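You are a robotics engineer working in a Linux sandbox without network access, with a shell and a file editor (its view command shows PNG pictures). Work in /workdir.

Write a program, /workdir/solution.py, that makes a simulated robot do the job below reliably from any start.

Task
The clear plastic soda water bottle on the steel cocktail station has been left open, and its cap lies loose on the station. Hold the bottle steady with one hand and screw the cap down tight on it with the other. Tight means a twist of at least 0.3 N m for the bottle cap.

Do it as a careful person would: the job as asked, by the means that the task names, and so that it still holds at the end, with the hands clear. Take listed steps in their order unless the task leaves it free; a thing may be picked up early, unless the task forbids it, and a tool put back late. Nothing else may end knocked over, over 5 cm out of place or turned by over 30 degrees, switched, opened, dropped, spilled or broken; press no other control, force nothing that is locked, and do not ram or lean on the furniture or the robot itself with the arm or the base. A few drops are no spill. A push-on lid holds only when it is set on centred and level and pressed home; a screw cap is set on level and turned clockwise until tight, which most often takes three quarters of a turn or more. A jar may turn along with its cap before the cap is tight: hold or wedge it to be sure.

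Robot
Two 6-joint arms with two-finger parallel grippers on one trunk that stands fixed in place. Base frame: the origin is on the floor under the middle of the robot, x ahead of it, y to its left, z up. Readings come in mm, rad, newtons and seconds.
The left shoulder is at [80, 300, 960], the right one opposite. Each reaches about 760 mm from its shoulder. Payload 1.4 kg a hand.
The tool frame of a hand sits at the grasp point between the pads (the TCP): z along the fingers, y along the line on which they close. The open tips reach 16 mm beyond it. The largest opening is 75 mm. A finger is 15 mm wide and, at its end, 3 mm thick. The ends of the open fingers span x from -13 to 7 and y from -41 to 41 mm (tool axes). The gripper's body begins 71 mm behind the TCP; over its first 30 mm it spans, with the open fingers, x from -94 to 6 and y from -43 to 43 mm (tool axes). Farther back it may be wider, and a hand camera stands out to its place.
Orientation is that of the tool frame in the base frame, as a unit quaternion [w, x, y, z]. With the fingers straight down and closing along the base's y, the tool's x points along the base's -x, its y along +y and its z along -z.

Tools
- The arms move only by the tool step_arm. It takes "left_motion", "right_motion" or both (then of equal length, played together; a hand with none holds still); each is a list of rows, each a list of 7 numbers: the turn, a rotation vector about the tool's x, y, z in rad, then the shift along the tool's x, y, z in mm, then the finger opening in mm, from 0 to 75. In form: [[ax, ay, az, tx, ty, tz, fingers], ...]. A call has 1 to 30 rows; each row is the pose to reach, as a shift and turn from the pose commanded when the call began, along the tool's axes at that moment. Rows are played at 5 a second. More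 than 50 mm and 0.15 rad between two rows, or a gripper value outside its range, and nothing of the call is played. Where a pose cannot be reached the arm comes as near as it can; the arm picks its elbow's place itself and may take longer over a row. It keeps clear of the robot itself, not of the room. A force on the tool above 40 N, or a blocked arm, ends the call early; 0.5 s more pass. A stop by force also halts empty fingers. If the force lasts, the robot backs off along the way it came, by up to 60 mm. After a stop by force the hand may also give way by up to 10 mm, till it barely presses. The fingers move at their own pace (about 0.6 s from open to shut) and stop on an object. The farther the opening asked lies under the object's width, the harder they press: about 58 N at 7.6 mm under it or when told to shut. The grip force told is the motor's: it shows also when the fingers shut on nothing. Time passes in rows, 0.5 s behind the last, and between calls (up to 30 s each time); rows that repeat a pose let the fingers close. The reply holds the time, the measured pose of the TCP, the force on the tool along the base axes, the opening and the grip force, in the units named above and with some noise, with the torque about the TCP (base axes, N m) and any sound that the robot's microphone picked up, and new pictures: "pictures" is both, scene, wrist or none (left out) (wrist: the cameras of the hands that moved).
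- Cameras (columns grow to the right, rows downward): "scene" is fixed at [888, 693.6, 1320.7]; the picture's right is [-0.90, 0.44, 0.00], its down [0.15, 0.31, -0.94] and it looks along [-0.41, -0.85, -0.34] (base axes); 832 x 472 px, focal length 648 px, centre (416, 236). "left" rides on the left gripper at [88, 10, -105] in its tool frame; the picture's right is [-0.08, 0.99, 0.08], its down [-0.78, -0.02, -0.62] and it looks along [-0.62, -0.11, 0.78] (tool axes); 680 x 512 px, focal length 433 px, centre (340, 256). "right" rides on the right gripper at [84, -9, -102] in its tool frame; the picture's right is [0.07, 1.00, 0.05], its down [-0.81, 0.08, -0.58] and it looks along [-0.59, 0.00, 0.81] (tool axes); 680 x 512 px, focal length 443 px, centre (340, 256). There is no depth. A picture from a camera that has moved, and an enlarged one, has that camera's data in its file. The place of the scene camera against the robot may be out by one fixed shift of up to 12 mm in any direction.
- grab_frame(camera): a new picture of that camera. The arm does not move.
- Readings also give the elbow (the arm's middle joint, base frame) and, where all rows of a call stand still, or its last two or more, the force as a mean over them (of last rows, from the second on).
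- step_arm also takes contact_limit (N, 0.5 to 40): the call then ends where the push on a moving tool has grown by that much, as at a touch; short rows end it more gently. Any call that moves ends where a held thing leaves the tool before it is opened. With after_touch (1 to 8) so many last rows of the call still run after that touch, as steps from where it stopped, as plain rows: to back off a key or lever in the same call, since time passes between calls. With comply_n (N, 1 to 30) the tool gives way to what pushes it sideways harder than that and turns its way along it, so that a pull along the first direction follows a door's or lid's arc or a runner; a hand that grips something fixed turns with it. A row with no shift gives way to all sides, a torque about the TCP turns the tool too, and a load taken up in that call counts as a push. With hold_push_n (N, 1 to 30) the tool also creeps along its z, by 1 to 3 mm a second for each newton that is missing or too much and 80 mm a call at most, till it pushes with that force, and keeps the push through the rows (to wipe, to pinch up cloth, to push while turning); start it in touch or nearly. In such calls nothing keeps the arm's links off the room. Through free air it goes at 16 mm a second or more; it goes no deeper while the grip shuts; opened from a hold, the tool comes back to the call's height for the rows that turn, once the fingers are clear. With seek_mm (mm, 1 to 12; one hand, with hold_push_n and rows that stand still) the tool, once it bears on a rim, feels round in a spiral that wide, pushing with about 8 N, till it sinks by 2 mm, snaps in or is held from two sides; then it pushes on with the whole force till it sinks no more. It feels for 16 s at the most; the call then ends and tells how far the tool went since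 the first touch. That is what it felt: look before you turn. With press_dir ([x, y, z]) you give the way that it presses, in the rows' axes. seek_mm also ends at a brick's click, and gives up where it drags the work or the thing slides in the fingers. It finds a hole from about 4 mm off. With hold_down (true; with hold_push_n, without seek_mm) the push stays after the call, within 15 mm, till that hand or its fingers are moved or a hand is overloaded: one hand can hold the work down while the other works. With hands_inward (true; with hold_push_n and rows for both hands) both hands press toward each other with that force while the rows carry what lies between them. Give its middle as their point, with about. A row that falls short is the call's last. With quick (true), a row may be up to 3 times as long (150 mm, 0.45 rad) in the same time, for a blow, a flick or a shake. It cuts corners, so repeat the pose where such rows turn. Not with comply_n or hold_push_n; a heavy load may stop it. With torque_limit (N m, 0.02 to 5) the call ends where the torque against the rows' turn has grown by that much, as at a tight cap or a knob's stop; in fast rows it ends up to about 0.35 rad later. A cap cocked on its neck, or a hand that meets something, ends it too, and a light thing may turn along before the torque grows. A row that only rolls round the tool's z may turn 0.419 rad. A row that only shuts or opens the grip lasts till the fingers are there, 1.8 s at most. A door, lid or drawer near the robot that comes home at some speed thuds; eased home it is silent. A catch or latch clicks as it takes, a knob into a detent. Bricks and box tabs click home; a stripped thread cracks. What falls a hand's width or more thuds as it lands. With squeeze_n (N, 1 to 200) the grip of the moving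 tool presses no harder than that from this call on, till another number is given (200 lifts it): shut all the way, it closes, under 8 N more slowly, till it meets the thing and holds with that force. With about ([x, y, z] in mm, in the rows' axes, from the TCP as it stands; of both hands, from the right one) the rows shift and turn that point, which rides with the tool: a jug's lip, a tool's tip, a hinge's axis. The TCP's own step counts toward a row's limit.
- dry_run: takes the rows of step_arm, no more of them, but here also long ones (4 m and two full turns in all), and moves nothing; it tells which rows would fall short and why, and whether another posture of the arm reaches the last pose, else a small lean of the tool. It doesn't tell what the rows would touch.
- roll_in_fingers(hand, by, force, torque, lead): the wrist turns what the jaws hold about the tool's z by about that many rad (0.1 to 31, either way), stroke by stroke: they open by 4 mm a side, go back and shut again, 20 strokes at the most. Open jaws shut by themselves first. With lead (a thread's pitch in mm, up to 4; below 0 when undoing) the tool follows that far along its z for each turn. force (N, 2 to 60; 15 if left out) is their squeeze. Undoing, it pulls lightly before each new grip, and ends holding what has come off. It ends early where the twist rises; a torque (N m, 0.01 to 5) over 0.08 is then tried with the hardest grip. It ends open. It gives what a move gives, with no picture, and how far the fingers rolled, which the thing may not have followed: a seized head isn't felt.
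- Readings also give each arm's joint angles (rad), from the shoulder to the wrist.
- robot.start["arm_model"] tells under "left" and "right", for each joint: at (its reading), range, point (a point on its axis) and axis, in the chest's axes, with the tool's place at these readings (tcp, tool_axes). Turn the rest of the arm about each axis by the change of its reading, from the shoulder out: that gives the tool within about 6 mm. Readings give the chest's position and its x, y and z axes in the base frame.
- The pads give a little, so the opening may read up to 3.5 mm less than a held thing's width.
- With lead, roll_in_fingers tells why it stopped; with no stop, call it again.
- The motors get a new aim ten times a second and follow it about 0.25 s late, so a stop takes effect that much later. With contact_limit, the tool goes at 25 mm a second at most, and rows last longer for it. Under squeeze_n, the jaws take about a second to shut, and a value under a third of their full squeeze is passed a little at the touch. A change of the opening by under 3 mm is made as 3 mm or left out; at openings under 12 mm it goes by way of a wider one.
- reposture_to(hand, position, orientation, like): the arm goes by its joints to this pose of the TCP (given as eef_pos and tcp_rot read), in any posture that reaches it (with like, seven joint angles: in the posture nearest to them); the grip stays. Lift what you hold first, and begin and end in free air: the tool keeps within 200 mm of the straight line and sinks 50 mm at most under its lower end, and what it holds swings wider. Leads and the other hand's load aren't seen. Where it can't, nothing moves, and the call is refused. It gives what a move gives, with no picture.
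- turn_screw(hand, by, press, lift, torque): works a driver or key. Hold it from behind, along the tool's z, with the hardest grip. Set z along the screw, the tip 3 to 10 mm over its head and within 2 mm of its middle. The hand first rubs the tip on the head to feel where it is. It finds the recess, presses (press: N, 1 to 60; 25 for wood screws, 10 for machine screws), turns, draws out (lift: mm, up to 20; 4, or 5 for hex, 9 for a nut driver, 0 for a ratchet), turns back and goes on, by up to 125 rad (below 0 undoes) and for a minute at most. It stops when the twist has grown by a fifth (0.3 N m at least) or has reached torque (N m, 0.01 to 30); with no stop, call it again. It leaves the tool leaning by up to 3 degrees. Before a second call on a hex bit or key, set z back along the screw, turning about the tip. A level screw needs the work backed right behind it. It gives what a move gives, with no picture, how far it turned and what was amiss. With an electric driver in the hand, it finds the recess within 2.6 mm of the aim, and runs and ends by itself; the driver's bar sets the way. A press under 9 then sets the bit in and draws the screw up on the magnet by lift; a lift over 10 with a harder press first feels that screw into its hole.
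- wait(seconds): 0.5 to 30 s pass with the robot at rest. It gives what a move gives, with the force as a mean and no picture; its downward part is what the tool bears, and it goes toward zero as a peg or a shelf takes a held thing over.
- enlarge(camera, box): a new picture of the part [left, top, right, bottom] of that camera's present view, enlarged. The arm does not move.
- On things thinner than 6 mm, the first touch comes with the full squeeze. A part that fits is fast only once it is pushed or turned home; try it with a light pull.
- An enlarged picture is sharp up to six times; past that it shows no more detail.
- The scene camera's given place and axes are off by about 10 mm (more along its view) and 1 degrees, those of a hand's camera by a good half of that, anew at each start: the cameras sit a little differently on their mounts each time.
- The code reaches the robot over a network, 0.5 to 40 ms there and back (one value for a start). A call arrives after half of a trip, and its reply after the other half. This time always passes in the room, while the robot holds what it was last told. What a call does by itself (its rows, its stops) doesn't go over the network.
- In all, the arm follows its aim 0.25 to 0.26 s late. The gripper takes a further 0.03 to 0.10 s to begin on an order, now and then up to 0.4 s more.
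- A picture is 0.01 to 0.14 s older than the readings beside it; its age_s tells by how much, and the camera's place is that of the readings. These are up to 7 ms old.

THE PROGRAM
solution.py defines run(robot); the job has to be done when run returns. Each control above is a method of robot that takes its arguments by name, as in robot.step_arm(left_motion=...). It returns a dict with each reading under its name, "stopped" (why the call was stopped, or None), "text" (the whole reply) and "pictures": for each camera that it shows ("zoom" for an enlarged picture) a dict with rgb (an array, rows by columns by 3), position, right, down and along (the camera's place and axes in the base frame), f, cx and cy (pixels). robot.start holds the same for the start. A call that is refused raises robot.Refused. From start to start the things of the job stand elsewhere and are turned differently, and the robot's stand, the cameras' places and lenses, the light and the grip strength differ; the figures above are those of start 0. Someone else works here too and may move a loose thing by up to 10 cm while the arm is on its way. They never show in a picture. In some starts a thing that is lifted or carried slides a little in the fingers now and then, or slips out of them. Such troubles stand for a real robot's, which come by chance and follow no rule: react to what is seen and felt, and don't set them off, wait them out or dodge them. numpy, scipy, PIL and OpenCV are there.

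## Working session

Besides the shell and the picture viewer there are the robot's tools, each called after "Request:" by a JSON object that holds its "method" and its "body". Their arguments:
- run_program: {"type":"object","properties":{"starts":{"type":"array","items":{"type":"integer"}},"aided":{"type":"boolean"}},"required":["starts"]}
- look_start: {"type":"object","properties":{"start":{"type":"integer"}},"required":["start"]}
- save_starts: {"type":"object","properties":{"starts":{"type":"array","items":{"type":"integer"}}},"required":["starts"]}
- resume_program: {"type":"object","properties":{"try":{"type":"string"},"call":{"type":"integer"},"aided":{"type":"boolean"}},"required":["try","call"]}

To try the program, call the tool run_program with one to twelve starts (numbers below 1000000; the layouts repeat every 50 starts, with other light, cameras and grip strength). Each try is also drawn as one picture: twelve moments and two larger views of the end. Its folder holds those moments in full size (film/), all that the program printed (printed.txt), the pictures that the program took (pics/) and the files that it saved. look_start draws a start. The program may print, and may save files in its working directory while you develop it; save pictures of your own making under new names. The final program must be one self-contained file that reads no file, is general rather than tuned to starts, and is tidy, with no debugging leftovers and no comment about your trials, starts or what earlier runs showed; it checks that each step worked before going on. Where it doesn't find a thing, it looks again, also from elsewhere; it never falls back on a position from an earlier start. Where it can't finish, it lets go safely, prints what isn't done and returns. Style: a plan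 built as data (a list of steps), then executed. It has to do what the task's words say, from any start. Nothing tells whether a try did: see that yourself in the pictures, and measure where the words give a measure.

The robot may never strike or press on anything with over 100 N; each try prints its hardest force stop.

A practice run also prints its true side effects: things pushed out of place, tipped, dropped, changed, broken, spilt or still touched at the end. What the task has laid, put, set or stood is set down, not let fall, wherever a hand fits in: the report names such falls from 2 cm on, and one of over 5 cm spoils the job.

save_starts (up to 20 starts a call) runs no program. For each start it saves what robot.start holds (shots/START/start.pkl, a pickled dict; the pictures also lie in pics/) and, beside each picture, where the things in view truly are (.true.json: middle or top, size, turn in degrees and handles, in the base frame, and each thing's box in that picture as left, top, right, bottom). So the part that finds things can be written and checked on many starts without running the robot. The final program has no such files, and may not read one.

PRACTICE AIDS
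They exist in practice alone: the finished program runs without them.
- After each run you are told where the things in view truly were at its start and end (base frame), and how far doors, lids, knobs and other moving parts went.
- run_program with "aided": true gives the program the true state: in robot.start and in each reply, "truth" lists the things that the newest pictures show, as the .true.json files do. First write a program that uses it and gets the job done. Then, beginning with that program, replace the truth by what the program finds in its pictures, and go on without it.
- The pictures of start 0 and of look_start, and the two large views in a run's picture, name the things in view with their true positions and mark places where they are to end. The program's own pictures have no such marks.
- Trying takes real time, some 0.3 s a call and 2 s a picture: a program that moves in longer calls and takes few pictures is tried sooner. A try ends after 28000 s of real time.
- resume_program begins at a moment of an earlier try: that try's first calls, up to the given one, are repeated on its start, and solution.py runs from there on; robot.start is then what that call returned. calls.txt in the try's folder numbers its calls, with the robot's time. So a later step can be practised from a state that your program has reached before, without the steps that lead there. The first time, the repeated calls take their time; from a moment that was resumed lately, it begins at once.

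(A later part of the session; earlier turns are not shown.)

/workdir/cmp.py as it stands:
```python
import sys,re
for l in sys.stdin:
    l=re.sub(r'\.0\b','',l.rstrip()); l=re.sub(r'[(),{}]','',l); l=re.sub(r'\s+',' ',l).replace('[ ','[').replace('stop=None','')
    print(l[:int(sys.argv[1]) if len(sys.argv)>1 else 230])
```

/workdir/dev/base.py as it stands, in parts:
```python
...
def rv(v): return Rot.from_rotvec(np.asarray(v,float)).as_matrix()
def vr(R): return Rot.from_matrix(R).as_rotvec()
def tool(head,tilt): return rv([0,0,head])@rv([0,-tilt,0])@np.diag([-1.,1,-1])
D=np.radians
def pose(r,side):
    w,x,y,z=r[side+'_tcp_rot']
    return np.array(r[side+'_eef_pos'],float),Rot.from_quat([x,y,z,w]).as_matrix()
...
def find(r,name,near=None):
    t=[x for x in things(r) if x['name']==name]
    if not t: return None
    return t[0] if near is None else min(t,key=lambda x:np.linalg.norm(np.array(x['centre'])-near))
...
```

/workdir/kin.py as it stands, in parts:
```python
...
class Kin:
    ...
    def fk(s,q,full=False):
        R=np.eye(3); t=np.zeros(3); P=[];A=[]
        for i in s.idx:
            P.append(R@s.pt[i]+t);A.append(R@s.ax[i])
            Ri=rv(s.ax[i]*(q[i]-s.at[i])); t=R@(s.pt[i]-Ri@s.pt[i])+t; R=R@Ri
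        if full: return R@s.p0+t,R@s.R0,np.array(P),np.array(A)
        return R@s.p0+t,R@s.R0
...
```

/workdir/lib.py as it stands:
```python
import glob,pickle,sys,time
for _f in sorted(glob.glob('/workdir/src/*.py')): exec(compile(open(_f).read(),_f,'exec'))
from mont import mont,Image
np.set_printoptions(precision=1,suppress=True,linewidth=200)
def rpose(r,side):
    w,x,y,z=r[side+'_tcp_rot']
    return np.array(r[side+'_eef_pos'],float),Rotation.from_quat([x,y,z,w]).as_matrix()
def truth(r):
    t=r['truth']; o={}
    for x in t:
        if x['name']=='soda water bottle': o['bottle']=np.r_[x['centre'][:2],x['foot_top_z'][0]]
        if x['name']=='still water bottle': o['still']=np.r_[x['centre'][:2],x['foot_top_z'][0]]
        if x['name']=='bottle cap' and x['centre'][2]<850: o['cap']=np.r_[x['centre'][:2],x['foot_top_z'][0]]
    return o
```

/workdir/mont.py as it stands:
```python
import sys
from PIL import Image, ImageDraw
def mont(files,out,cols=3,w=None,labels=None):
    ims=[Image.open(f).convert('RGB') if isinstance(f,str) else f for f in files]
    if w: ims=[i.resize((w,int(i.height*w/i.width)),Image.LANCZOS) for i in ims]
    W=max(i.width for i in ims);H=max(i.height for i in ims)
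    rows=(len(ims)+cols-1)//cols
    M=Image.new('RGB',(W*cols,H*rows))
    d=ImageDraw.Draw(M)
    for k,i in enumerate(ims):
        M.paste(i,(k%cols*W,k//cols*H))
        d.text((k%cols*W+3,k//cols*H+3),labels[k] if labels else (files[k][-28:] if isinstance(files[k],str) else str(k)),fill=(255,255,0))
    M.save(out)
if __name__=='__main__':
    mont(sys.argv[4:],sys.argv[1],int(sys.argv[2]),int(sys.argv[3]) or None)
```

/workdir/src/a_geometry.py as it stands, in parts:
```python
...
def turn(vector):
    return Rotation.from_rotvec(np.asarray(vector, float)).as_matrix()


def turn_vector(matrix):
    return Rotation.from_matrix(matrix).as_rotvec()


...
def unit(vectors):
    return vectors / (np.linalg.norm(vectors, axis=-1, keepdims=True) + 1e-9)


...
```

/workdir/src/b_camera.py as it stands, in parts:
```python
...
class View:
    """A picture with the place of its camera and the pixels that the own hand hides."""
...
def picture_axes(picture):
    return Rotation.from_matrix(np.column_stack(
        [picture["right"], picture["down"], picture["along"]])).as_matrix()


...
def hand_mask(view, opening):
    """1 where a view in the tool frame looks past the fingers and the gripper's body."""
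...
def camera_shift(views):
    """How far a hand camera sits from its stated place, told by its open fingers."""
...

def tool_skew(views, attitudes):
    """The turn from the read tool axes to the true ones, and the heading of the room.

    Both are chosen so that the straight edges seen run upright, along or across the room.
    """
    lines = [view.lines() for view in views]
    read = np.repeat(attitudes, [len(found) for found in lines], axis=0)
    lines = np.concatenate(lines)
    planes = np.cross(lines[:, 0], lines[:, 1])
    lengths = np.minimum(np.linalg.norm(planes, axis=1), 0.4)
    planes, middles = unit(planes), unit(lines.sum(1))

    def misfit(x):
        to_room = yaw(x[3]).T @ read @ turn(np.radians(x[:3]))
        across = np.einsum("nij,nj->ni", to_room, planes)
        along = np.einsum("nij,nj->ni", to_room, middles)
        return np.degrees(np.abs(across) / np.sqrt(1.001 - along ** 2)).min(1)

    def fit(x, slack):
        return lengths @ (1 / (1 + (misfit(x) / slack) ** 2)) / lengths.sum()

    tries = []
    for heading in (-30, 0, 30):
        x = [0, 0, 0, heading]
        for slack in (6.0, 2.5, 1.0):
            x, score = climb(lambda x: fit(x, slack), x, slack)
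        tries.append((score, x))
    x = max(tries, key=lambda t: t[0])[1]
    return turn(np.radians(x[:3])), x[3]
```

```bash
cd /workdir; for s in 66 23 17; do grep -A1 -E "^(shut|lift)" runs/008_start$s/log.txt | python3 cmp.py 150; done; grep "^probe" runs/008_start17/log.txt | sed -n '1p;6p;10p;13p;16p;27p' | python3 cmp.py 150; grep -h "stop=s" runs/008*/log.txt | sed 's/.*stop=//' | sort | uniq -c; cat > an3.py <<'E'
import sys; sys.path.insert(0,'dev')
from base import *
from kin import Kin
from scipy.optimize import least_squares
np.set_printoptions(precision=2)
for s,T in (('004_start0',42),('004_start28',42),('008_start23',48),('008_start17',48)):
    L=pickle.load(open(f'runs/{s}/log.pkl','rb')); K=Kin(L[0][1],'left')
    data=[]
    for tag,r in L:
        if tag=='cal':
            q=np.array(r['left_joint angles']); pm,Rm=pose(r,'left'); x=find(r,'bottle cap',pm)
            data.append((q,np.array(x['centre']),x['tilt'],x['yaw'],pm,Rm))
            if len(r['text'].split('\n'))>22: extra=r['text'].split('\n')[:1]+r['text'].split('\n')[22:]
    def model(x,use):
        res=[]
        for q,c,tilt,yaw,pm,Rm in data:
            p,R,P,A=K.fk(q,True)
            com=[(P[1]+P[2])/2,(P[2]+P[3])/2,P[4],(P[5]+p)/2];m=[1.3,1,.8,.7];own=[1,2,3,5]
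            tau=np.array([sum(mm*9.81e-3*np.cross(cc-P[j],[0,0,-1])@A[j] for cc,mm,o in zip(com,m,own) if o>=j) for j in range(6)])
            e=x[:6]*use[0]+x[12:18]*tau*use[2]+x[24:30]*(q-K.at)[K.idx]*use[3]
            qq=q.copy();qq[K.idx]+=D(e)
            p2,R2=K.fk(qq); p2=p2-p+pm+x[6:9]*use[1]
            Rc=R2@rv(x[21:24])
            res+=list(p2+R2@x[18:21]-c)+[np.degrees(np.arccos(Rc[2,2]))-tilt]
        return np.r_[res,x[:6]*.05,x[6:12]*.02,x[12:18]*.1,x[24:]*.1]
    for use in([0,0,0,0],[1,0,0,0],[1,1,0,0],[1,0,1,0],[1,1,1,0],[1,1,0,1]):
        x0=np.zeros(30); x0[21:24]=vr(tool(0,D(T)).T)
        o=least_squares(model,x0,args=(use,),max_nfev=12)
        print(s[4:],use,'rms',o.fun[:-24].reshape(-1,4).std(0),'off',o.x[:6],'c',o.x[18:21].round(0),o.x[6:9].round(0) if use[1] else '',o.x[12:18] if use[2] else '',o.x[24:] if use[3] else '')
print(set(k for t,r in L for k in r)-set(L[1][1]))
E
python3 an3.py | python3 cmp.py 400
```

```text
shut l t=11.7 p=[601.9 118.5 801.3] dp=[0.5 0.3 4.8] dR=[-0. -0.5 0.1] F=[-2.4 -0.1 0.8] T=[0.02 -0.02 -0.01] o=0 g=28.2 
[598 120 792] 70 0 [781 803] 
lift l t=13.2 p=[587.5 121.7 844.3] dp=[-0.5 1.7 -7.7] dR=[0.4 0.5 -0.3] F=[1.5 -0.2 -2.1] T=[-0.02 -0.07 -0.06] o=0 g=28.5 
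[598 120 792] 70 0 [781 803] 
shut l t=11.6 p=[677.7 28.8 805.3] dp=[1.9 1.9 5.1] dR=[0. -0.5 0.4] F=[-5. 2.2 0.2] T=[-0.01 -0.03 0.01] o=36.6 g=40.9 
[675 27 800] 59 0 [789 811] 
lift l t=13.3 p=[666.3 34. 843.9] dp=[-1.7 2. -16.1] dR=[0.6 1.4 -0.2] F=[-0.9 1.3 -3.1] T=[0 -0.05 0.02] o=36.6 g=40.5 
[662 32 839] 59 2 [827 850] 
shut l t=10.9 p=[520.2 62.2 803.7] dp=[0.5 -0.7 6.2] dR=[-0.3 -0.6 -0.2] F=[-3.1 2. 2.5] T=[-0.01 0 -0.03] o=34.6 g=42.6 
[520 65 796] 135 0 [785 807] 
lift l t=12.4 p=[510.4 64.5 851.3] dp=[1.4 1.5 -3.7] dR=[-0.1 0.2 -0.2] F=[3.2 -0.7 -1.8] T=[0 -0.08 -0.06] o=34.6 g=41.4 
[511 68 842] 135 0 [831 854] 
probe l t=106.8 p=[797.3 225.2 967.2] dp=[27.3 -64.8 28.2] dR=[8. -8.5 -5.8] F=[-8.3 0.7 1.7] T=[0.04 0.02 0] o=33.9 g=35.7 
probe l t=111.4 p=[804.3 233.9 920.4] dp=[34.3 -56.1 25.4] dR=[8. -8.1 -5.3] F=[-7.4 -0.5 2.1] T=[0.04 0.06 0.05] o=33.9 g=35.6 
probe l t=115 p=[810. 235.9 905.7] dp=[40. -54.1 34.7] dR=[8. -9. -5.2] F=[-8.5 0.2 2.4] T=[0.02 0.05 0.06] o=33.9 g=35.9 
probe l t=117.8 p=[814.4 236.5 909.6] dp=[44.4 -53.5 56.6] dR=[8. -11.7 -5. ] F=[-5.3 -0.6 5.5] T=[0.05 0.36 0.12] o=33.9 g=35.9 
probe l t=121.5 p=[809.4 238.2 900.9] dp=[39.4 -51.8 31.9] dR=[7.9 -9.3 -5.5] F=[-1.1 0.7 0.3] T=[0.04 -0.02 0.01] o=33.9 g=35.9 
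probe l t=131.1 p=[813. 245.4 850.4] dp=[43. -44.6 47.4] dR=[7.9 -9.4 -5.2] F=[0.4 -0.3 1.7] T=[0.06 0.29 0.17] o=33.9 g=35.9 
start0 [0 0 0 0] rms [0.84 2.16 3.33 0.6 ] off [0. 0. 0. 0. 0. 0.] c [-2. 0. 2.]
start0 [1 0 0 0] rms [0.94 1.94 2.11 0.37] off [0.16 -1.37 1.86 -1.87 0.67 -0.08] c [1. -1. 6.]
start0 [1 1 0 0] rms [0.66 1.72 0.52 0.29] off [0.05 0.02 0.57 -2.46 0.18 0.18] c [3. -0. 8.] [-8. 0. 4.]
start0 [1 0 1 0] rms [0.98 1.78 0.67 0.37] off [0.23 -3.02 2.51 -1.72 0.6 0.06] c [1. -0. 8.] [0. 0.14 -0.05 -0.13 5.29 -6.34]
start0 [1 1 1 0] rms [0.65 1.58 0.41 0.29] off [0.1 -1.46 1.04 -2.48 0.31 0. ] c [3. -0. 9.] [-6. -0. 1.] [0. 0.07 0. 0.19 3.31 -3.09]
start0 [1 1 0 1] rms [0.46 1.61 0.39 0.31] off [0.04 -0.74 1.32 -2.78 0.14 0.08] c [2. -0. 9.] [-6. -0. 3.] [-0.07 0.03 -0.44 -0.46 -0.88 -0.35]
start28 [0 0 0 0] rms [1.1 1.58 2.76 0.45] off [0. 0. 0. 0. 0. 0.] c [7. -1. 2.]
start28 [1 0 0 0] rms [0.77 1.44 1.85 0.43] off [0.01 -1.11 1.39 -1.38 0.84 0.14] c [9. -3. 5.]
start28 [1 1 0 0] rms [0.64 1.23 0.53 0.36] off [0.08 0.05 0.34 -1.91 0.1 0.07] c [11. -3. 7.] [-7. 2. 3.]
start28 [1 0 1 0] rms [0.81 1.3 0.66 0.49] off [0.07 -2.53 1.94 -1.24 0.77 0.04] c [9. -3. 7.] [0. 0.12 -0.04 -0.1 4.28 -5.54]
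start28 [1 1 1 0] rms [0.56 1.12 0.41 0.41] off [0.12 -1.39 0.73 -1.84 0.19 0.53] c [10. -2. 7.] [-5. 2. -0.] [-0. 0.07 -0. 0.15 2.35 -3.24]
start28 [1 1 0 1] rms [0.53 1.15 0.42 0.38] off [0.08 -0.43 0.67 -1.97 0.07 0.24] c [10. -2. 7.] [-5. 2. 1.] [-0.12 0.16 -0.17 -0.09 -0.39 -0.49]
start23 [0 0 0 0] rms [2.94 4.09 6.91 1.22] off [0. 0. 0. 0. 0. 0.] c [1. 4. -6.]
start23 [1 0 0 0] rms [2.28 2.91 4.16 0.39] off [-0.66 -2.69 3.56 -3.67 -2.98 -0.88] c [8. 4. -0.]
start23 [1 1 0 0] rms [2.21 2.26 1.75 0.33] off [-0.81 -0.16 1.03 -4.46 -3.59 -1.71] c [11. 4. 3.] [-15. 0. 6.]
start23 [1 0 1 0] rms [2.33 2.76 1.96 0.49] off [-0.38 -5.69 5.19 -3.42 -2.28 -0.99] c [9. 5. 2.] [-0. 0.25 -0.19 -0.27 8.56 -9.49]
start23 [1 1 1 0] rms [2.08 2.13 1.44 0.38] off [-0.64 -3.29 2.16 -4.15 -3.33 -0.48] c [11. 6. 3.] [-10. 1. -2.] [-0. 0.15 -0.07 0.02 3.08 3.14]
start23 [1 1 0 1] rms [1.58 2.07 1.23 0.51] off [-0.74 -3.13 3.39 -4.85 -3.41 -0.5 ] c [10. 6. 5.] [-7. 0. -0.] [0.53 0.81 -0.93 -0.99 -1.49 0.27]
start17 [0 0 0 0] rms [1.04 1.48 1.35 0.67] off [0. 0. 0. 0. 0. 0.] c [9. 0. 5.]
start17 [1 0 0 0] rms [0.72 1.37 1.07 0.67] off [0.18 0.38 -0.26 0.3 0.15 -0.18] c [8. 1. 4.]
start17 [1 1 0 0] rms [0.48 1.17 1.04 0.66] off [0.03 0.12 0.24 0.37 0.74 -0.27] c [7. 1. 4.] [2. -3. 1.]
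start17 [1 0 1 0] rms [0.62 1.36 1.02 0.67] off [0.23 -0.07 -0.35 -0.1 0.17 -0.16] c [8. 2. 5.] [0. 0.02 0.04 0.38 0.23 -2.62]
start17 [1 1 1 0] rms [0.45 1. 0.98 0.66] off [0.1 -1.35 0.65 0.68 0.85 -0.19] c [7. 1. 4.] [4. -3. -3.] [0. 0.07 -0.01 -0.02 1.73 -6.39]
start17 [1 1 0 1] rms [0.42 0.99 0.95 0.63] off [0.1 0.11 0.09 0.79 0.82 -0.11] c [6. 1. 4.] [2. -3. -0.] [-0.45 0.08 -0.09 -0.02 -0.56 1.37]
'arm_model' 'left hand out of reach approached as far as the arm can' 'right_mean force' 'taken' 'left_mean force'
```

```bash
cd /workdir
python3 - <<'E'
s=open('/workdir/src/a_geometry.py').read()
s+='''

class Chain:
    """The kinematics of one arm, from the robot's own description of it."""

    def __init__(self, start, side):
        model, chest = start["arm_model"][side], np.array(start["chest position"])
        self.joints = [i for i, axis in enumerate(model["axis"]) if any(axis)]
        self.rest, self.limits, points, axes = (
            np.array(model[key], float)[self.joints] for key in ("at", "range", "point", "axis"))
        self.points, self.axes = points + chest, unit(axes)
        self.tcp = np.array(model["tcp"]) + chest
        self.tool = Rotation.from_matrix(np.array(model["tool_axes"]).T).as_matrix()
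        upper, lower = unit(np.diff(self.points[1:4], axis=0))
        self.limits[2, 0] = self.rest[2] - np.arccos(upper @ lower)
        self.limits += [0.08, -0.08]

    def frames(self, angles):
        """TCP, tool axes, and every joint's point and axis."""
        rotation, shift, points, axes = np.eye(3), np.zeros(3), [], []
        steps = turn(self.axes * (angles - self.rest)[:, None])
        for point, axis, step in zip(self.points, self.axes, steps):
            points.append(rotation @ point + shift)
            axes.append(rotation @ axis)
            shift = shift + rotation @ (point - step @ point)
            rotation = rotation @ step
        return rotation @ self.tcp + shift, rotation @ self.tool, np.array(points), np.array(axes)

    def pose(self, angles):
        return self.frames(angles)[:2]

    def solve(self, position, rotation, angles):
        """The joint angles nearest to a pose, and how far (mm) they miss it."""
        for _ in range(60):
            tcp, tool, points, axes = self.frames(angles)
            error = np.r_[position - tcp, 300 * turn_vector(rotation @ tool.T)]
            if np.linalg.norm(error) < 0.05:
                break
            jacobian = np.vstack([np.cross(axes, tcp - points).T, 300 * axes.T])
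            step = np.linalg.solve(jacobian.T @ jacobian + 50 * np.eye(6), jacobian.T @ error)
            angles = np.clip(angles + step * min(1, 0.3 / np.abs(step).max()), *self.limits.T)
        return angles, np.linalg.norm(error)
'''
open('/workdir/src/a_geometry.py','w').write(s)
s=open('/workdir/src/b_camera.py').read()
s=s[:s.index('def tool_skew')]+'''def wrist_offsets(chain, views, readings):
    """The errors of the wrist's joint readings, of the camera's axes, and the room's heading.

    They are chosen so that the straight edges seen run upright, along or across the room.
    """
    lines = [view.lines() for view in views]
    counts = [len(found) for found in lines]
    lines = np.concatenate(lines)
    planes = np.cross(lines[:, 0], lines[:, 1])
    lengths = np.minimum(np.linalg.norm(planes, axis=1), 0.4)
    planes, middles = unit(planes), unit(lines.sum(1))

    def offsets(x):
        return np.radians(np.r_[0, 0, 0, x[:3]])

    def misfits(x):
        tools = np.array([chain.pose(angles + offsets(x))[1] for angles in readings])
        to_room = np.repeat(yaw(x[6]).T @ tools @ turn(np.radians(x[3:6])), counts, axis=0)
        across = np.einsum("nij,nj->ni", to_room, planes)
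        along = np.einsum("nij,nj->ni", to_room, middles)
        return np.degrees(across / np.sqrt(1.001 - along ** 2))

    doubt = np.array([6, 6, 6, 0.4, 0.4, 0.4, 1e3])
    rows, tries = np.arange(len(lines)), []
    for heading in (-30, 0, 30):
        x = np.r_[np.zeros(6), heading]
        for slack in np.geomspace(8, 0.5, 24):
            misfit = misfits(x)
            way = np.abs(misfit).argmin(1)
            error = misfit[rows, way]
            trust = lengths / (1 + (error / slack) ** 2) ** 2
            jacobian = np.array([misfits(x + 0.01 * e)[rows, way] - error for e in np.eye(7)]) * 100
            weighted = jacobian * trust / 0.4 ** 2
            x -= np.linalg.solve(weighted @ jacobian.T + np.diag(doubt ** -2),
                                 weighted @ error + x / doubt ** 2)
        tries.append((trust.sum(), x))
    x = max(tries, key=lambda t: t[0])[1]
    return offsets(x), turn(np.radians(x[3:6])), x[6]
'''
open('/workdir/src/b_camera.py','w').write(s)
E
cat > an7.py <<'E'
from lib import *
out={}
for f in sorted(glob.glob('runs/007_*/log.pkl')):
    L=pickle.load(open(f,'rb'))
    for h in('left','right'):
        t0=time.time(); K=Chain(L[0][1],h)
        V=[];Q=[]
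        for t,r in L[:7]:
            p,R=rpose(r,h); c=r['pictures'][h]
            V.append(View(c,R.T@(c['position']-p),R.T@picture_axes(c))); Q.append(np.array(r[h+'_joint angles'])[K.joints])
        sh=camera_shift(V[:5])
        for v in V: v.position=v.position+sh; v.free=hand_mask(v,75)
        d,E,a=wrist_offsets(K,V[:5],Q[:5]); t1=time.time()-t0
        d2,E2,a2=wrist_offsets(K,V,Q)
        print(f[9:-8],h[0],'d',np.degrees(d[3:]),np.degrees(turn_vector(E)),'%.1f'%a,'| all7',np.degrees(d2-d)[3:],np.degrees(turn_vector(E2)),'%.1f t%.1f'%(a2,t1),K.points[0],K.tool.T@(K.tcp-K.points[5]))
E
python3 an7.py | python3 cmp.py
```

```text
start0 l d [-2.3 0.3 -0.1] [-0.1 -0.2 0. ] 3.5 | all7 [0. -0. -0.1] [-0.1 -0.2 0. ] 3.4 t0.9 [59.9 300. 919.1] [44. -0.1 131. ]
start0 r d [2.3 -2.3 2.8] [-0.2 0.1 0. ] 4.6 | all7 [0.1 -0.1 -0.1] [-0.2 0.2 0. ] 4.7 t0.6 [59.9 -300. 919.1] [44. 0. 131.]
start11 l d [-0.9 0.2 2.3] [-0. -0.3 -0. ] 2.4 | all7 [0. -0.1 -0.1] [-0.1 -0.3 -0. ] 2.3 t0.6 [60. 299.9 919.2] [44. -0. 131.]
start11 r d [-2.1 -1.6 0.8] [0.1 -0.3 0. ] 3.4 | all7 [-0.1 0. 0.2] [0.1 -0.3 0. ] 3.1 t0.7 [60. -300.1 919.2] [44. 0. 131.]
start17 l d [0.7 0.9 -1.9] [-0.1 -0. 0. ] -7.1 | all7 [0. -0.1 -0.2] [-0.1 0. 0. ] -7.2 t0.6 [60.1 300.1 919.1] [43.9 -0. 131.1]
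start17 r d [0. -2. -1.4] [-0. -0.2 -0. ] -5.2 | all7 [-0.2 0.1 0.4] [-0. -0.3 -0. ] -5.6 t0.7 [60.1 -299.9 919.1] [44.1 0. 131. ]
start2 l d [1.1 0.2 -2. ] [0. 0.1 0. ] -6.3 | all7 [0.1 -0.1 -0.1] [0. 0.1 0. ] -6.4 t0.6 [59.8 299.8 919.1] [44. -0.1 130.9]
start2 r d [-0.1 0.9 -1.5] [0.1 -0.3 -0. ] -4.5 | all7 [-0.1 0.1 0.6] [0.2 -0.3 -0. ] -5.1 t0.8 [59.8 -300.2 919.1] [44. -0.1 131. ]
start21 l d [1. -0.1 1.5] [-0.1 -0.1 -0. ] -7.7 | all7 [0. -0. -0.] [-0.1 -0. -0. ] -7.7 t0.6 [59.8 299.9 918.8] [44. -0. 131.]
start21 r d [2.9 -2.4 0. ] [-0.1 -0.2 0. ] -5.6 | all7 [-0. -0. 0.2] [-0.1 -0.2 0. ] -5.8 t0.7 [59.8 -300.1 918.8] [44. 0. 131.]
start23 l d [-3.7 -3.3 -8.8] [0. 0.1 0. ] -0.5 | all7 [-0.1 -0. 0.1] [0. 0.2 0. ] -0.3 t0.6 [59.9 300. 919.1] [44. 0.1 131. ]
start23 r d [0.7 1.5 -1.4] [-0. -0.4 -0. ] 1.4 | all7 [0. 0.1 0.6] [0. -0.4 -0. ] 0.7 t0.7 [59.9 -300. 919.1] [43.9 0.1 131.1]
start30 l d [0.6 -1.3 -1.8] [-0. -0.3 0. ] -5.4 | all7 [0.1 -0.1 -0.3] [-0. -0.3 0. ] -5.6 t0.6 [60.1 299.9 919. ] [43.9 0. 131.1]
start30 r d [4.3 0.8 0.9] [0. 0. 0.] -3.7 | all7 [0. 0. 0.3] [0.1 0. 0. ] -4 t0.8 [60.1 -300.1 919. ] [44. -0. 131.1]
start34 l d [1.6 0.8 0. ] [0. 0. -0.] -4.6 | all7 [0. -0. -0.1] [0. 0. 0.] -4.7 t0.6 [59.9 299.9 919.2] [44. 0. 131.1]
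start34 r d [4.8 2. -3.9] [-0.1 -0.2 -0. ] -3.5 | all7 [0. -0. 0.1] [-0.1 -0.2 -0. ] -3.6 t0.8 [59.9 -300.1 919.2] [44.1 -0.1 131. ]
start37 l d [-3. -0.5 -2.3] [-0. -0.1 0. ] 47.2 | all7 [-0. -0. 0.1] [-0. -0.1 0. ] 47.3 t0.5 [59.8 300.1 919.2] [43.9 0. 131. ]
start37 r d [-1.3 -0.3 2.1] [-0. -0.4 0. ] 47.5 | all7 [0. -0.1 0. ] [0. -0.3 0. ] 47.4 t0.6 [59.8 -299.9 919.2] [44. -0. 131.]
start56 l d [2.4 0.5 -3.2] [0. -0.2 0. ] -4.5 | all7 [0.1 -0.1 -0.2] [0. -0.1 0. ] -4.7 t0.6 [59.9 299.8 919.2] [44. 0. 131.]
start56 r d [-0.1 -2.3 -0.9] [0.1 -0.2 -0. ] -2.7 | all7 [-0. -0. 0.1] [0.1 -0.2 -0. ] -2.9 t0.5 [59.9 -300.2 919.2] [43.9 0. 131. ]
start66 l d [-6.1 -0.7 0.6] [-0. -0.2 -0. ] 3.4 | all7 [-0. -0.1 0. ] [-0.1 -0.1 -0. ] 3.5 t0.7 [60. 300. 919.] [43.9 0. 131. ]
start66 r d [2. 0.7 -2.9] [-0. 0. -0.] 4.3 | all7 [0. -0. -0.1] [-0. 0. -0.] 4.4 t0.6 [60. -300. 919.] [44. -0. 131.]
start89 l d [-4.9 -1.2 0.7] [-0.1 -0.1 -0. ] 2.7 | all7 [-0. 0. -0.] [-0. -0.1 -0. ] 2.8 t0.8 [59.9 300.1 919.2] [44. 0.1 131. ]
start89 r d [-2.3 0. -5. ] [-0.1 -0.2 -0. ] 3.9 | all7 [0. -0.1 -0.1] [-0.1 -0.2 -0. ] 3.9 t0.5 [59.9 -299.9 919.2] [44. 0. 131.]
```

```bash
cd /workdir && ls && cat src/a_geometry.py && cat src/b_camera.py
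```

```text
an1.py
an2.py
an3.py
an4.py
an5.py
an6.py
an7.py
cmp.py
dev
kin.py
lib.py
mont.py
pics
reach.py
runs
shots
solution.py
src
start0
summ.py
from dataclasses import dataclass

import cv2
import numpy as np
from scipy.ndimage import map_coordinates, maximum_filter
from scipy.optimize import least_squares, minimize
from scipy.spatial.transform import Rotation

UP = np.array([0.0, 0.0, 1.0])
OPEN = 75.0

# Outline of one open finger as its hand camera sees it (tool frame).
FINGER = np.array([[-39.7, 37.5, -32.0], [-7.1, 37.5, 15.0], [5.5, 37.5, 15.0],
                   [6.0, 40.2, 15.0], [6.2, 44.7, -11.7], [6.4, 59.6, -48.0]])


# ---------------------------------------------------------------- geometry

def turn(vector):
    return Rotation.from_rotvec(np.asarray(vector, float)).as_matrix()


def turn_vector(matrix):
    return Rotation.from_matrix(matrix).as_rotvec()


def yaw(degrees):
    return turn(np.radians(degrees) * UP)


def attitude(heading, tilt):
    """Tool axes with the fingers closing level; tilt 0 points down, tilt 90 ahead."""
    return yaw(heading) @ turn([0, -np.radians(tilt), 0]) @ np.diag([-1.0, 1.0, -1.0])


def ahead(heading):
    return yaw(heading)[:, 0]


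def bearing(vector):
    return np.degrees(np.arctan2(vector[1], vector[0]))


def unit(vectors):
    return vectors / (np.linalg.norm(vectors, axis=-1, keepdims=True) + 1e-9)


def flat_distance(a, b):
    return np.linalg.norm((np.asarray(a) - b)[..., :2], axis=-1)


def grid(*axes):
    return np.stack(np.meshgrid(*axes, indexing="ij"), -1).astype(float)


def span(half, step):
    return np.arange(-half, half + step / 2, step)


def climb(score, start, step):
    """The nearest maximum of score, and its value."""
    start = np.asarray(start, float)
    simplex = np.vstack([start, start + step * np.eye(len(start))])
    best = minimize(lambda x: -score(x), start, method="Nelder-Mead",
                    options={"initial_simplex": simplex, "xatol": 0.03, "fatol": 1e-4})
    return best.x, -best.fun


class Chain:
    """The kinematics of one arm, from the robot's own description of it."""

    def __init__(self, start, side):
        model, chest = start["arm_model"][side], np.array(start["chest position"])
        self.joints = [i for i, axis in enumerate(model["axis"]) if any(axis)]
        self.rest, self.limits, points, axes = (
            np.array(model[key], float)[self.joints] for key in ("at", "range", "point", "axis"))
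        self.points, self.axes = points + chest, unit(axes)
        self.tcp = np.array(model["tcp"]) + chest
        self.tool = Rotation.from_matrix(np.array(model["tool_axes"]).T).as_matrix()
        upper, lower = unit(np.diff(self.points[1:4], axis=0))
        self.limits[2, 0] = self.rest[2] - np.arccos(upper @ lower)
        self.limits += [0.08, -0.08]

    def frames(self, angles):
        """TCP, tool axes, and every joint's point and axis."""
        rotation, shift, points, axes = np.eye(3), np.zeros(3), [], []
        steps = turn(self.axes * (angles - self.rest)[:, None])
        for point, axis, step in zip(self.points, self.axes, steps):
            points.append(rotation @ point + shift)
            axes.append(rotation @ axis)
            shift = shift + rotation @ (point - step @ point)
            rotation = rotation @ step
        return rotation @ self.tcp + shift, rotation @ self.tool, np.array(points), np.array(axes)

    def pose(self, angles):
        return self.frames(angles)[:2]

    def solve(self, position, rotation, angles):
        """The joint angles nearest to a pose, and how far (mm) they miss it."""
        for _ in range(60):
            tcp, tool, points, axes = self.frames(angles)
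            error = np.r_[position - tcp, 300 * turn_vector(rotation @ tool.T)]
            if np.linalg.norm(error) < 0.05:
                break
            jacobian = np.vstack([np.cross(axes, tcp - points).T, 300 * axes.T])
            step = np.linalg.solve(jacobian.T @ jacobian + 50 * np.eye(6), jacobian.T @ error)
            angles = np.clip(angles + step * min(1, 0.3 / np.abs(step).max()), *self.limits.T)
        return angles, np.linalg.norm(error)


# ---------------------------------------------------------------- cameras

class View:
    """A picture with the place of its camera and the pixels that the own hand hides."""

    def __init__(self, picture, position, axes):
        self.rgb = picture["rgb"]
        self.focal = picture["f"]
        self.centre = np.array([picture["cx"], picture["cy"]]) - 0.5
        self.position, self.axes = position, axes
        self.free = np.ones(self.rgb.shape[:2], np.float32)
        self.tone = np.log(self.rgb.astype(np.float32) + 25)
        self.cache = {}

    def project(self, points):
        local = (points - self.position) @ self.axes
        return self.centre + self.focal * local[..., :2] / np.maximum(local[..., 2:], 1.0)

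    def rays(self, pixels):
        xy = (pixels - self.centre) / self.focal
        return unit(np.concatenate([xy, np.ones_like(xy[..., :1])], -1) @ self.axes.T)

    def slopes(self, blur):
        smooth = cv2.GaussianBlur(self.tone, (0, 0), blur)
        return cv2.Sobel(smooth, -1, 1, 0) * blur / 8, cv2.Sobel(smooth, -1, 0, 1) * blur / 8

    def edges(self, blur, spread=0.0):
        """Edge directions as cosine and sine of twice their angle, evened out in contrast."""
        if (blur, spread) not in self.cache:
            du, dv = self.slopes(blur)
            uu, vv, uv = (du * du).mean(2), (dv * dv).mean(2), (du * dv).mean(2)
            power = uu + vv
            level = cv2.dilate(power, np.ones((int(4 * blur) | 1,) * 2)) + 0.02 ** 2
            weight = self.free / np.sqrt(level * (power + 0.01 ** 2))
            fields = [(uu - vv) * weight, 2 * uv * weight]
            if spread:
                gain = np.hypot(1, spread / blur)
                fields = [gain * cv2.GaussianBlur(f, (0, 0), spread) for f in fields]
            self.cache[blur, spread] = fields
        return self.cache[blur, spread]

    def lines(self):
        """Rays to both ends of the straight edges in the picture."""
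        grey = cv2.normalize(self.tone.mean(2), None, 0, 255, cv2.NORM_MINMAX).astype(np.uint8)
        found = cv2.createLineSegmentDetector(scale=0.6, quant=1.2).detect(grey)[0]
        ends = np.zeros((0, 2, 2)) if found is None else found.reshape(-1, 2, 2).astype(float)
        ends = ends[np.linalg.norm(ends[:, 0] - ends[:, 1], axis=1) > 25]
        return self.rays(ends[sample(self.free, ends.mean(1)) > 0.5])


def sample(image, pixels):
    return map_coordinates(image, [pixels[..., 1], pixels[..., 0]], order=1)


def picture_axes(picture):
    return Rotation.from_matrix(np.column_stack(
        [picture["right"], picture["down"], picture["along"]])).as_matrix()


def finger_outline():
    """Points along the edges of both open fingers (tool frame)."""
    parts = zip(FINGER[:-1], FINGER[1:], (30, 8, 4, 16, 24))
    side = np.vstack([a + (b - a) * (np.arange(n)[:, None] + 0.5) / n for a, b, n in parts])
    return np.vstack([side, side * [1, -1, 1]])


def hand_mask(view, opening):
    """1 where a view in the tool frame looks past the fingers and the gripper's body."""
    mask = np.ones(view.rgb.shape[:2], np.uint8)
    finger = np.vstack([[-66, 37.5, -70], FINGER, [6, 61, -62], [-60, 61, -70]])
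    finger = finger + [0, (opening - OPEN) / 2, 0]
    body = np.array([[-8, -60, -69], [-8, 60, -69], [20, 60, -100], [20, -60, -100]])
    for corners in (finger, finger * [1, -1, 1], body):
        polygon = [np.round(view.project(corners)).astype(np.int32)]
        cv2.fillPoly(mask, polygon, 0)
        cv2.polylines(mask, polygon, True, 0, int(view.focal / 65))
    return mask.astype(np.float32)


def camera_shift(views):
    """How far a hand camera sits from its stated place, told by its open fingers."""
    strength = np.sqrt(np.median([np.hypot(*v.slopes(1.0)).mean(2) for v in views], 0))
    outline = finger_outline()

    def fit(shift, image):
        return sample(image, views[0].project(outline - shift[..., None, :])).mean(-1)

    strength -= strength.mean()
    shifts = grid(span(16, 1), span(16, 1), span(28, 2)).reshape(-1, 3) @ views[0].axes.T
    coarse = shifts[fit(shifts, cv2.GaussianBlur(strength, (0, 0), 2)).argmax()]
    return climb(lambda shift: fit(shift, strength), coarse, 1.0)[0]


def wrist_offsets(chain, views, readings):
    """The errors of the wrist's joint readings, of the camera's axes, and the room's heading.

    They are chosen so that the straight edges seen run upright, along or across the room.
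    """
    lines = [view.lines() for view in views]
    counts = [len(found) for found in lines]
    lines = np.concatenate(lines)
    planes = np.cross(lines[:, 0], lines[:, 1])
    lengths = np.minimum(np.linalg.norm(planes, axis=1), 0.4)
    planes, middles = unit(planes), unit(lines.sum(1))

    def offsets(x):
        return np.radians(np.r_[0, 0, 0, x[:3]])

    def misfits(x):
        tools = np.array([chain.pose(angles + offsets(x))[1] for angles in readings])
        to_room = np.repeat(yaw(x[6]).T @ tools @ turn(np.radians(x[3:6])), counts, axis=0)
        across = np.einsum("nij,nj->ni", to_room, planes)
        along = np.einsum("nij,nj->ni", to_room, middles)
        return np.degrees(across / np.sqrt(1.001 - along ** 2))

    doubt = np.array([6, 6, 6, 0.4, 0.4, 0.4, 1e3])
    rows, tries = np.arange(len(lines)), []
    for heading in (-30, 0, 30):
        x = np.r_[np.zeros(6), heading]
        for slack in np.geomspace(8, 0.5, 24):
            misfit = misfits(x)
            way = np.abs(misfit).argmin(1)
            error = misfit[rows, way]
            trust = lengths / (1 + (error / slack) ** 2) ** 2
            jacobian = np.array([misfits(x + 0.01 * e)[rows, way] - error for e in np.eye(7)]) * 100
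            weighted = jacobian * trust / 0.4 ** 2
            x -= np.linalg.solve(weighted @ jacobian.T + np.diag(doubt ** -2),
                                 weighted @ error + x / doubt ** 2)
        tries.append((trust.sum(), x))
    x = max(tries, key=lambda t: t[0])[1]
    return offsets(x), turn(np.radians(x[3:6])), x[6]
```

```bash
cd /workdir && cat dev/base.py && cat dev/e2.py && cat lib.py && cat an7.py && ls runs dev && nproc && free -g
```

```text
import numpy as np, pickle, cv2
from scipy.spatial.transform import Rotation as Rot
import builtins
_T=[]
def say(*a): _T.append(' '.join(str(x) for x in a))
np.set_printoptions(precision=1,suppress=True,linewidth=200)
def rv(v): return Rot.from_rotvec(np.asarray(v,float)).as_matrix()
def vr(R): return Rot.from_matrix(R).as_rotvec()
def tool(head,tilt): return rv([0,0,head])@rv([0,-tilt,0])@np.diag([-1.,1,-1])
D=np.radians
def pose(r,side):
    w,x,y,z=r[side+'_tcp_rot']
    return np.array(r[side+'_eef_pos'],float),Rot.from_quat([x,y,z,w]).as_matrix()
class Rig:
    def __init__(s,robot):
        s.robot=robot; s.last=robot.start; s.log=[('start',robot.start)]
        s.cmd={h:pose(s.last,h) for h in('left','right')}
        s.grip={h:(75 if s.last[h+'_grip_force']<3 else 0) for h in('left','right')}
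    def rows(s,h,p,R,g,n):
        p0,R0=s.cmd[h]; w=vr(R0.T@R); t=R0.T@(p-p0)
        return [[*(w*k/n),*(t*k/n),g] for k in range(1,n+1)]
    def move(s,goals,tag='',mm=30,rad=0.12,rest=1,**kw):
        n=1
        for h,(p,R,g) in goals.items():
            p0,R0=s.cmd[h]
            n=max(n,int(np.ceil(np.linalg.norm(p-p0)/mm)),int(np.ceil(np.linalg.norm(vr(R0.T@R))/rad)))
        n=min(n,30-rest)
        a={}
        for h,(p,R,g) in goals.items():
            if g is not None: s.grip[h]=g
            r=s.rows(h,np.asarray(p,float),R,s.grip[h],n); a[h+'_motion']=[[float(x) for x in q] for q in r+[r[-1]]*rest]
            s.cmd[h]=(np.asarray(p,float),R)
        return s.note(tag,s.robot.step_arm(**a,**kw),goals)
    def note(s,tag,r,hs=()):
        s.log.append((tag,r))
        if 'left_eef_pos' in r: s.last=r
        for h in hs:
            p,R=pose(r,h)
            say(f"{tag:8s} {h[0]} t={r['clock']:.1f} p={p} dp={p-s.cmd[h][0]} dR={np.degrees(vr(R@s.cmd[h][1].T))} F={np.array(r[h+'_contact_force'])} T={r[h+'_ft_torque']} o={r[h+'_opening']} g={r[h+'_grip_force']} stop={r['stopped']}")
            if r['stopped']: s.cmd[h]=(p,R)
        return r
    def go(s,h,p,R,g=None,tag='',fix=1,**kw):
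        p=np.asarray(p,float)
        pics=kw.pop('pictures',None)
        r=s.move({h:(p,R,g)},tag,**kw)
        for i in range(fix):
            pm,Rm=pose(s.last,h); pc,Rc=s.cmd[h]
            r=s.move({h:(pc+p-pm,R@Rm.T@Rc,None)},tag+'+')
        return r
    def grab(s,cam,tag=''):
        r=s.robot.grab_frame(camera=cam); s.log.append((tag,r)); return r
    def zoom(s,cam,box,tag=''):
        r=s.robot.enlarge(camera=cam,box=[int(b) for b in box]); s.log.append((tag,r)); return r
    def save(s): pickle.dump(s.log,open('log.pkl','wb')); open('log.txt','w').write('\n'.join(_T)+'\n')
def proj(c,P):
    d=np.asarray(P,float)-c['position']; z=d@c['along']
    return np.stack([c['cx']+c['f']*(d@c['right'])/z,c['cy']+c['f']*(d@c['down'])/z],-1)
def things(r):
    t=r['truth']; t=t['things'] if isinstance(t,dict) else t
    return t
BASE={'left':np.array([60,300.]),'right':np.array([60,-300.])}
def heading(h,p): d=np.asarray(p[:2])-BASE[h]; return np.arctan2(d[1],d[0])
def find(r,name,near=None):
    t=[x for x in things(r) if x['name']==name]
    if not t: return None
    return t[0] if near is None else min(t,key=lambda x:np.linalg.norm(np.array(x['centre'])-near))
def brief(x): return x and (x['centre'],x['yaw'],x['tilt'],x['foot_top_z'],{k:v for k,v in x.items() if k not in('name','centre','yaw','tilt','foot_top_z','size','box')})
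def run(robot):
    g=Rig(robot)
    try:
        b=find(robot.start,'soda water bottle'); z=b['foot_top_z'][0]
        c=np.array([x for x in things(robot.start) if x['name']=='bottle cap' and x['centre'][2]<z+50][0]['centre'])
        h=heading('left',c); R=tool(h,D(48))
        g.go('left',[420,200,950],R,75,'up',fix=0)
        g.go('left',c+[0,0,6]-50*R[:,2],R,75,'pre')
        g.grab('left','pre')
        g.go('left',c+[0,0,6],R,75,'at',mm=10)
        g.grab('left','at')
        g.go('left',*g.cmd['left'],0,'shut',fix=0,rest=5,squeeze_n=45)
        g.grab('left','shut'); say(brief(find(g.last,'bottle cap',c)))
        g.go('left',c+[-10,0,60],R,None,'lift',fix=0,mm=15)
        g.grab('left','lift'); say(brief(find(g.last,'bottle cap',c)))
        rng=np.random.default_rng(0)
        for i in range(40):
            t=rng.uniform(0,90); d=rng.uniform(330+t,440+3.3*t); a=D(rng.uniform(-18,15))
            p=np.array([60+d*np.cos(a),300+d*np.sin(a),rng.uniform(860+.8*t,1040)])
            R=tool(a+D(rng.uniform(-30,30)),D(t))@rv([0,0,rng.uniform(-.6,.6)])
            r=g.go('left',p,R,None,'cal',fix=0,mm=40,rad=.14)
            pm,Rm=pose(r,'left'); x=find(r,'bottle cap',pm)
            say('     CAP',Rm.T@(x['centre']-pm),brief(x))
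        g.grab('left','end')
        for T in (90,65):
            R=tool(0,D(T)); z0=z+(135 if T==90 else 85)
            g.go('left',[770,290,z0+20],R,None,'probe',fix=0)
            for k in range(12):
                r=g.go('left',[770,290,z0-6*k],R,None,'probe',fix=0)
                pm,Rm=pose(r,'left'); say(z,brief(find(r,'bottle cap',pm)))
            g.go('left',[770,290,z+150],R,None,'probe',fix=0)
    finally: g.save()
import glob,pickle,sys,time
for _f in sorted(glob.glob('/workdir/src/*.py')): exec(compile(open(_f).read(),_f,'exec'))
from mont import mont,Image
np.set_printoptions(precision=1,suppress=True,linewidth=200)
def rpose(r,side):
    w,x,y,z=r[side+'_tcp_rot']
    return np.array(r[side+'_eef_pos'],float),Rotation.from_quat([x,y,z,w]).as_matrix()
def truth(r):
    t=r['truth']; o={}
    for x in t:
        if x['name']=='soda water bottle': o['bottle']=np.r_[x['centre'][:2],x['foot_top_z'][0]]
        if x['name']=='still water bottle': o['still']=np.r_[x['centre'][:2],x['foot_top_z'][0]]
        if x['name']=='bottle cap' and x['centre'][2]<850: o['cap']=np.r_[x['centre'][:2],x['foot_top_z'][0]]
    return o
from lib import *
out={}
for f in sorted(glob.glob('runs/007_*/log.pkl')):
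    L=pickle.load(open(f,'rb'))
    for h in('left','right'):
        t0=time.time(); K=Chain(L[0][1],h)
        V=[];Q=[]
        for t,r in L[:7]:
            p,R=rpose(r,h); c=r['pictures'][h]
            V.append(View(c,R.T@(c['position']-p),R.T@picture_axes(c))); Q.append(np.array(r[h+'_joint angles'])[K.joints])
        sh=camera_shift(V[:5])
        for v in V: v.position=v.position+sh; v.free=hand_mask(v,75)
        d,E,a=wrist_offsets(K,V[:5],Q[:5]); t1=time.time()-t0
        d2,E2,a2=wrist_offsets(K,V,Q)
        print(f[9:-8],h[0],'d',np.degrees(d[3:]),np.degrees(turn_vector(E)),'%.1f'%a,'| all7',np.degrees(d2-d)[3:],np.degrees(turn_vector(E2)),'%.1f t%.1f'%(a2,t1),K.points[0],K.tool.T@(K.tcp-K.points[5]))
dev:
base.py
e1.py
e2.py
e3.py
e4.py
e5.py

runs:
003_start0
004_start0
004_start28
004_start5
005_start19
005_start5
005_start7
006_start7
007_start0
007_start11
007_start17
007_start2
007_start21
007_start23
007_start30
007_start34
007_start37
007_start56
007_start66
007_start89
008_start17
008_start23
008_start66
2
               total        used        free      shared  buff/cache   available
Mem:               3           0           3           0           0           3
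Swap:              0           0           0
```

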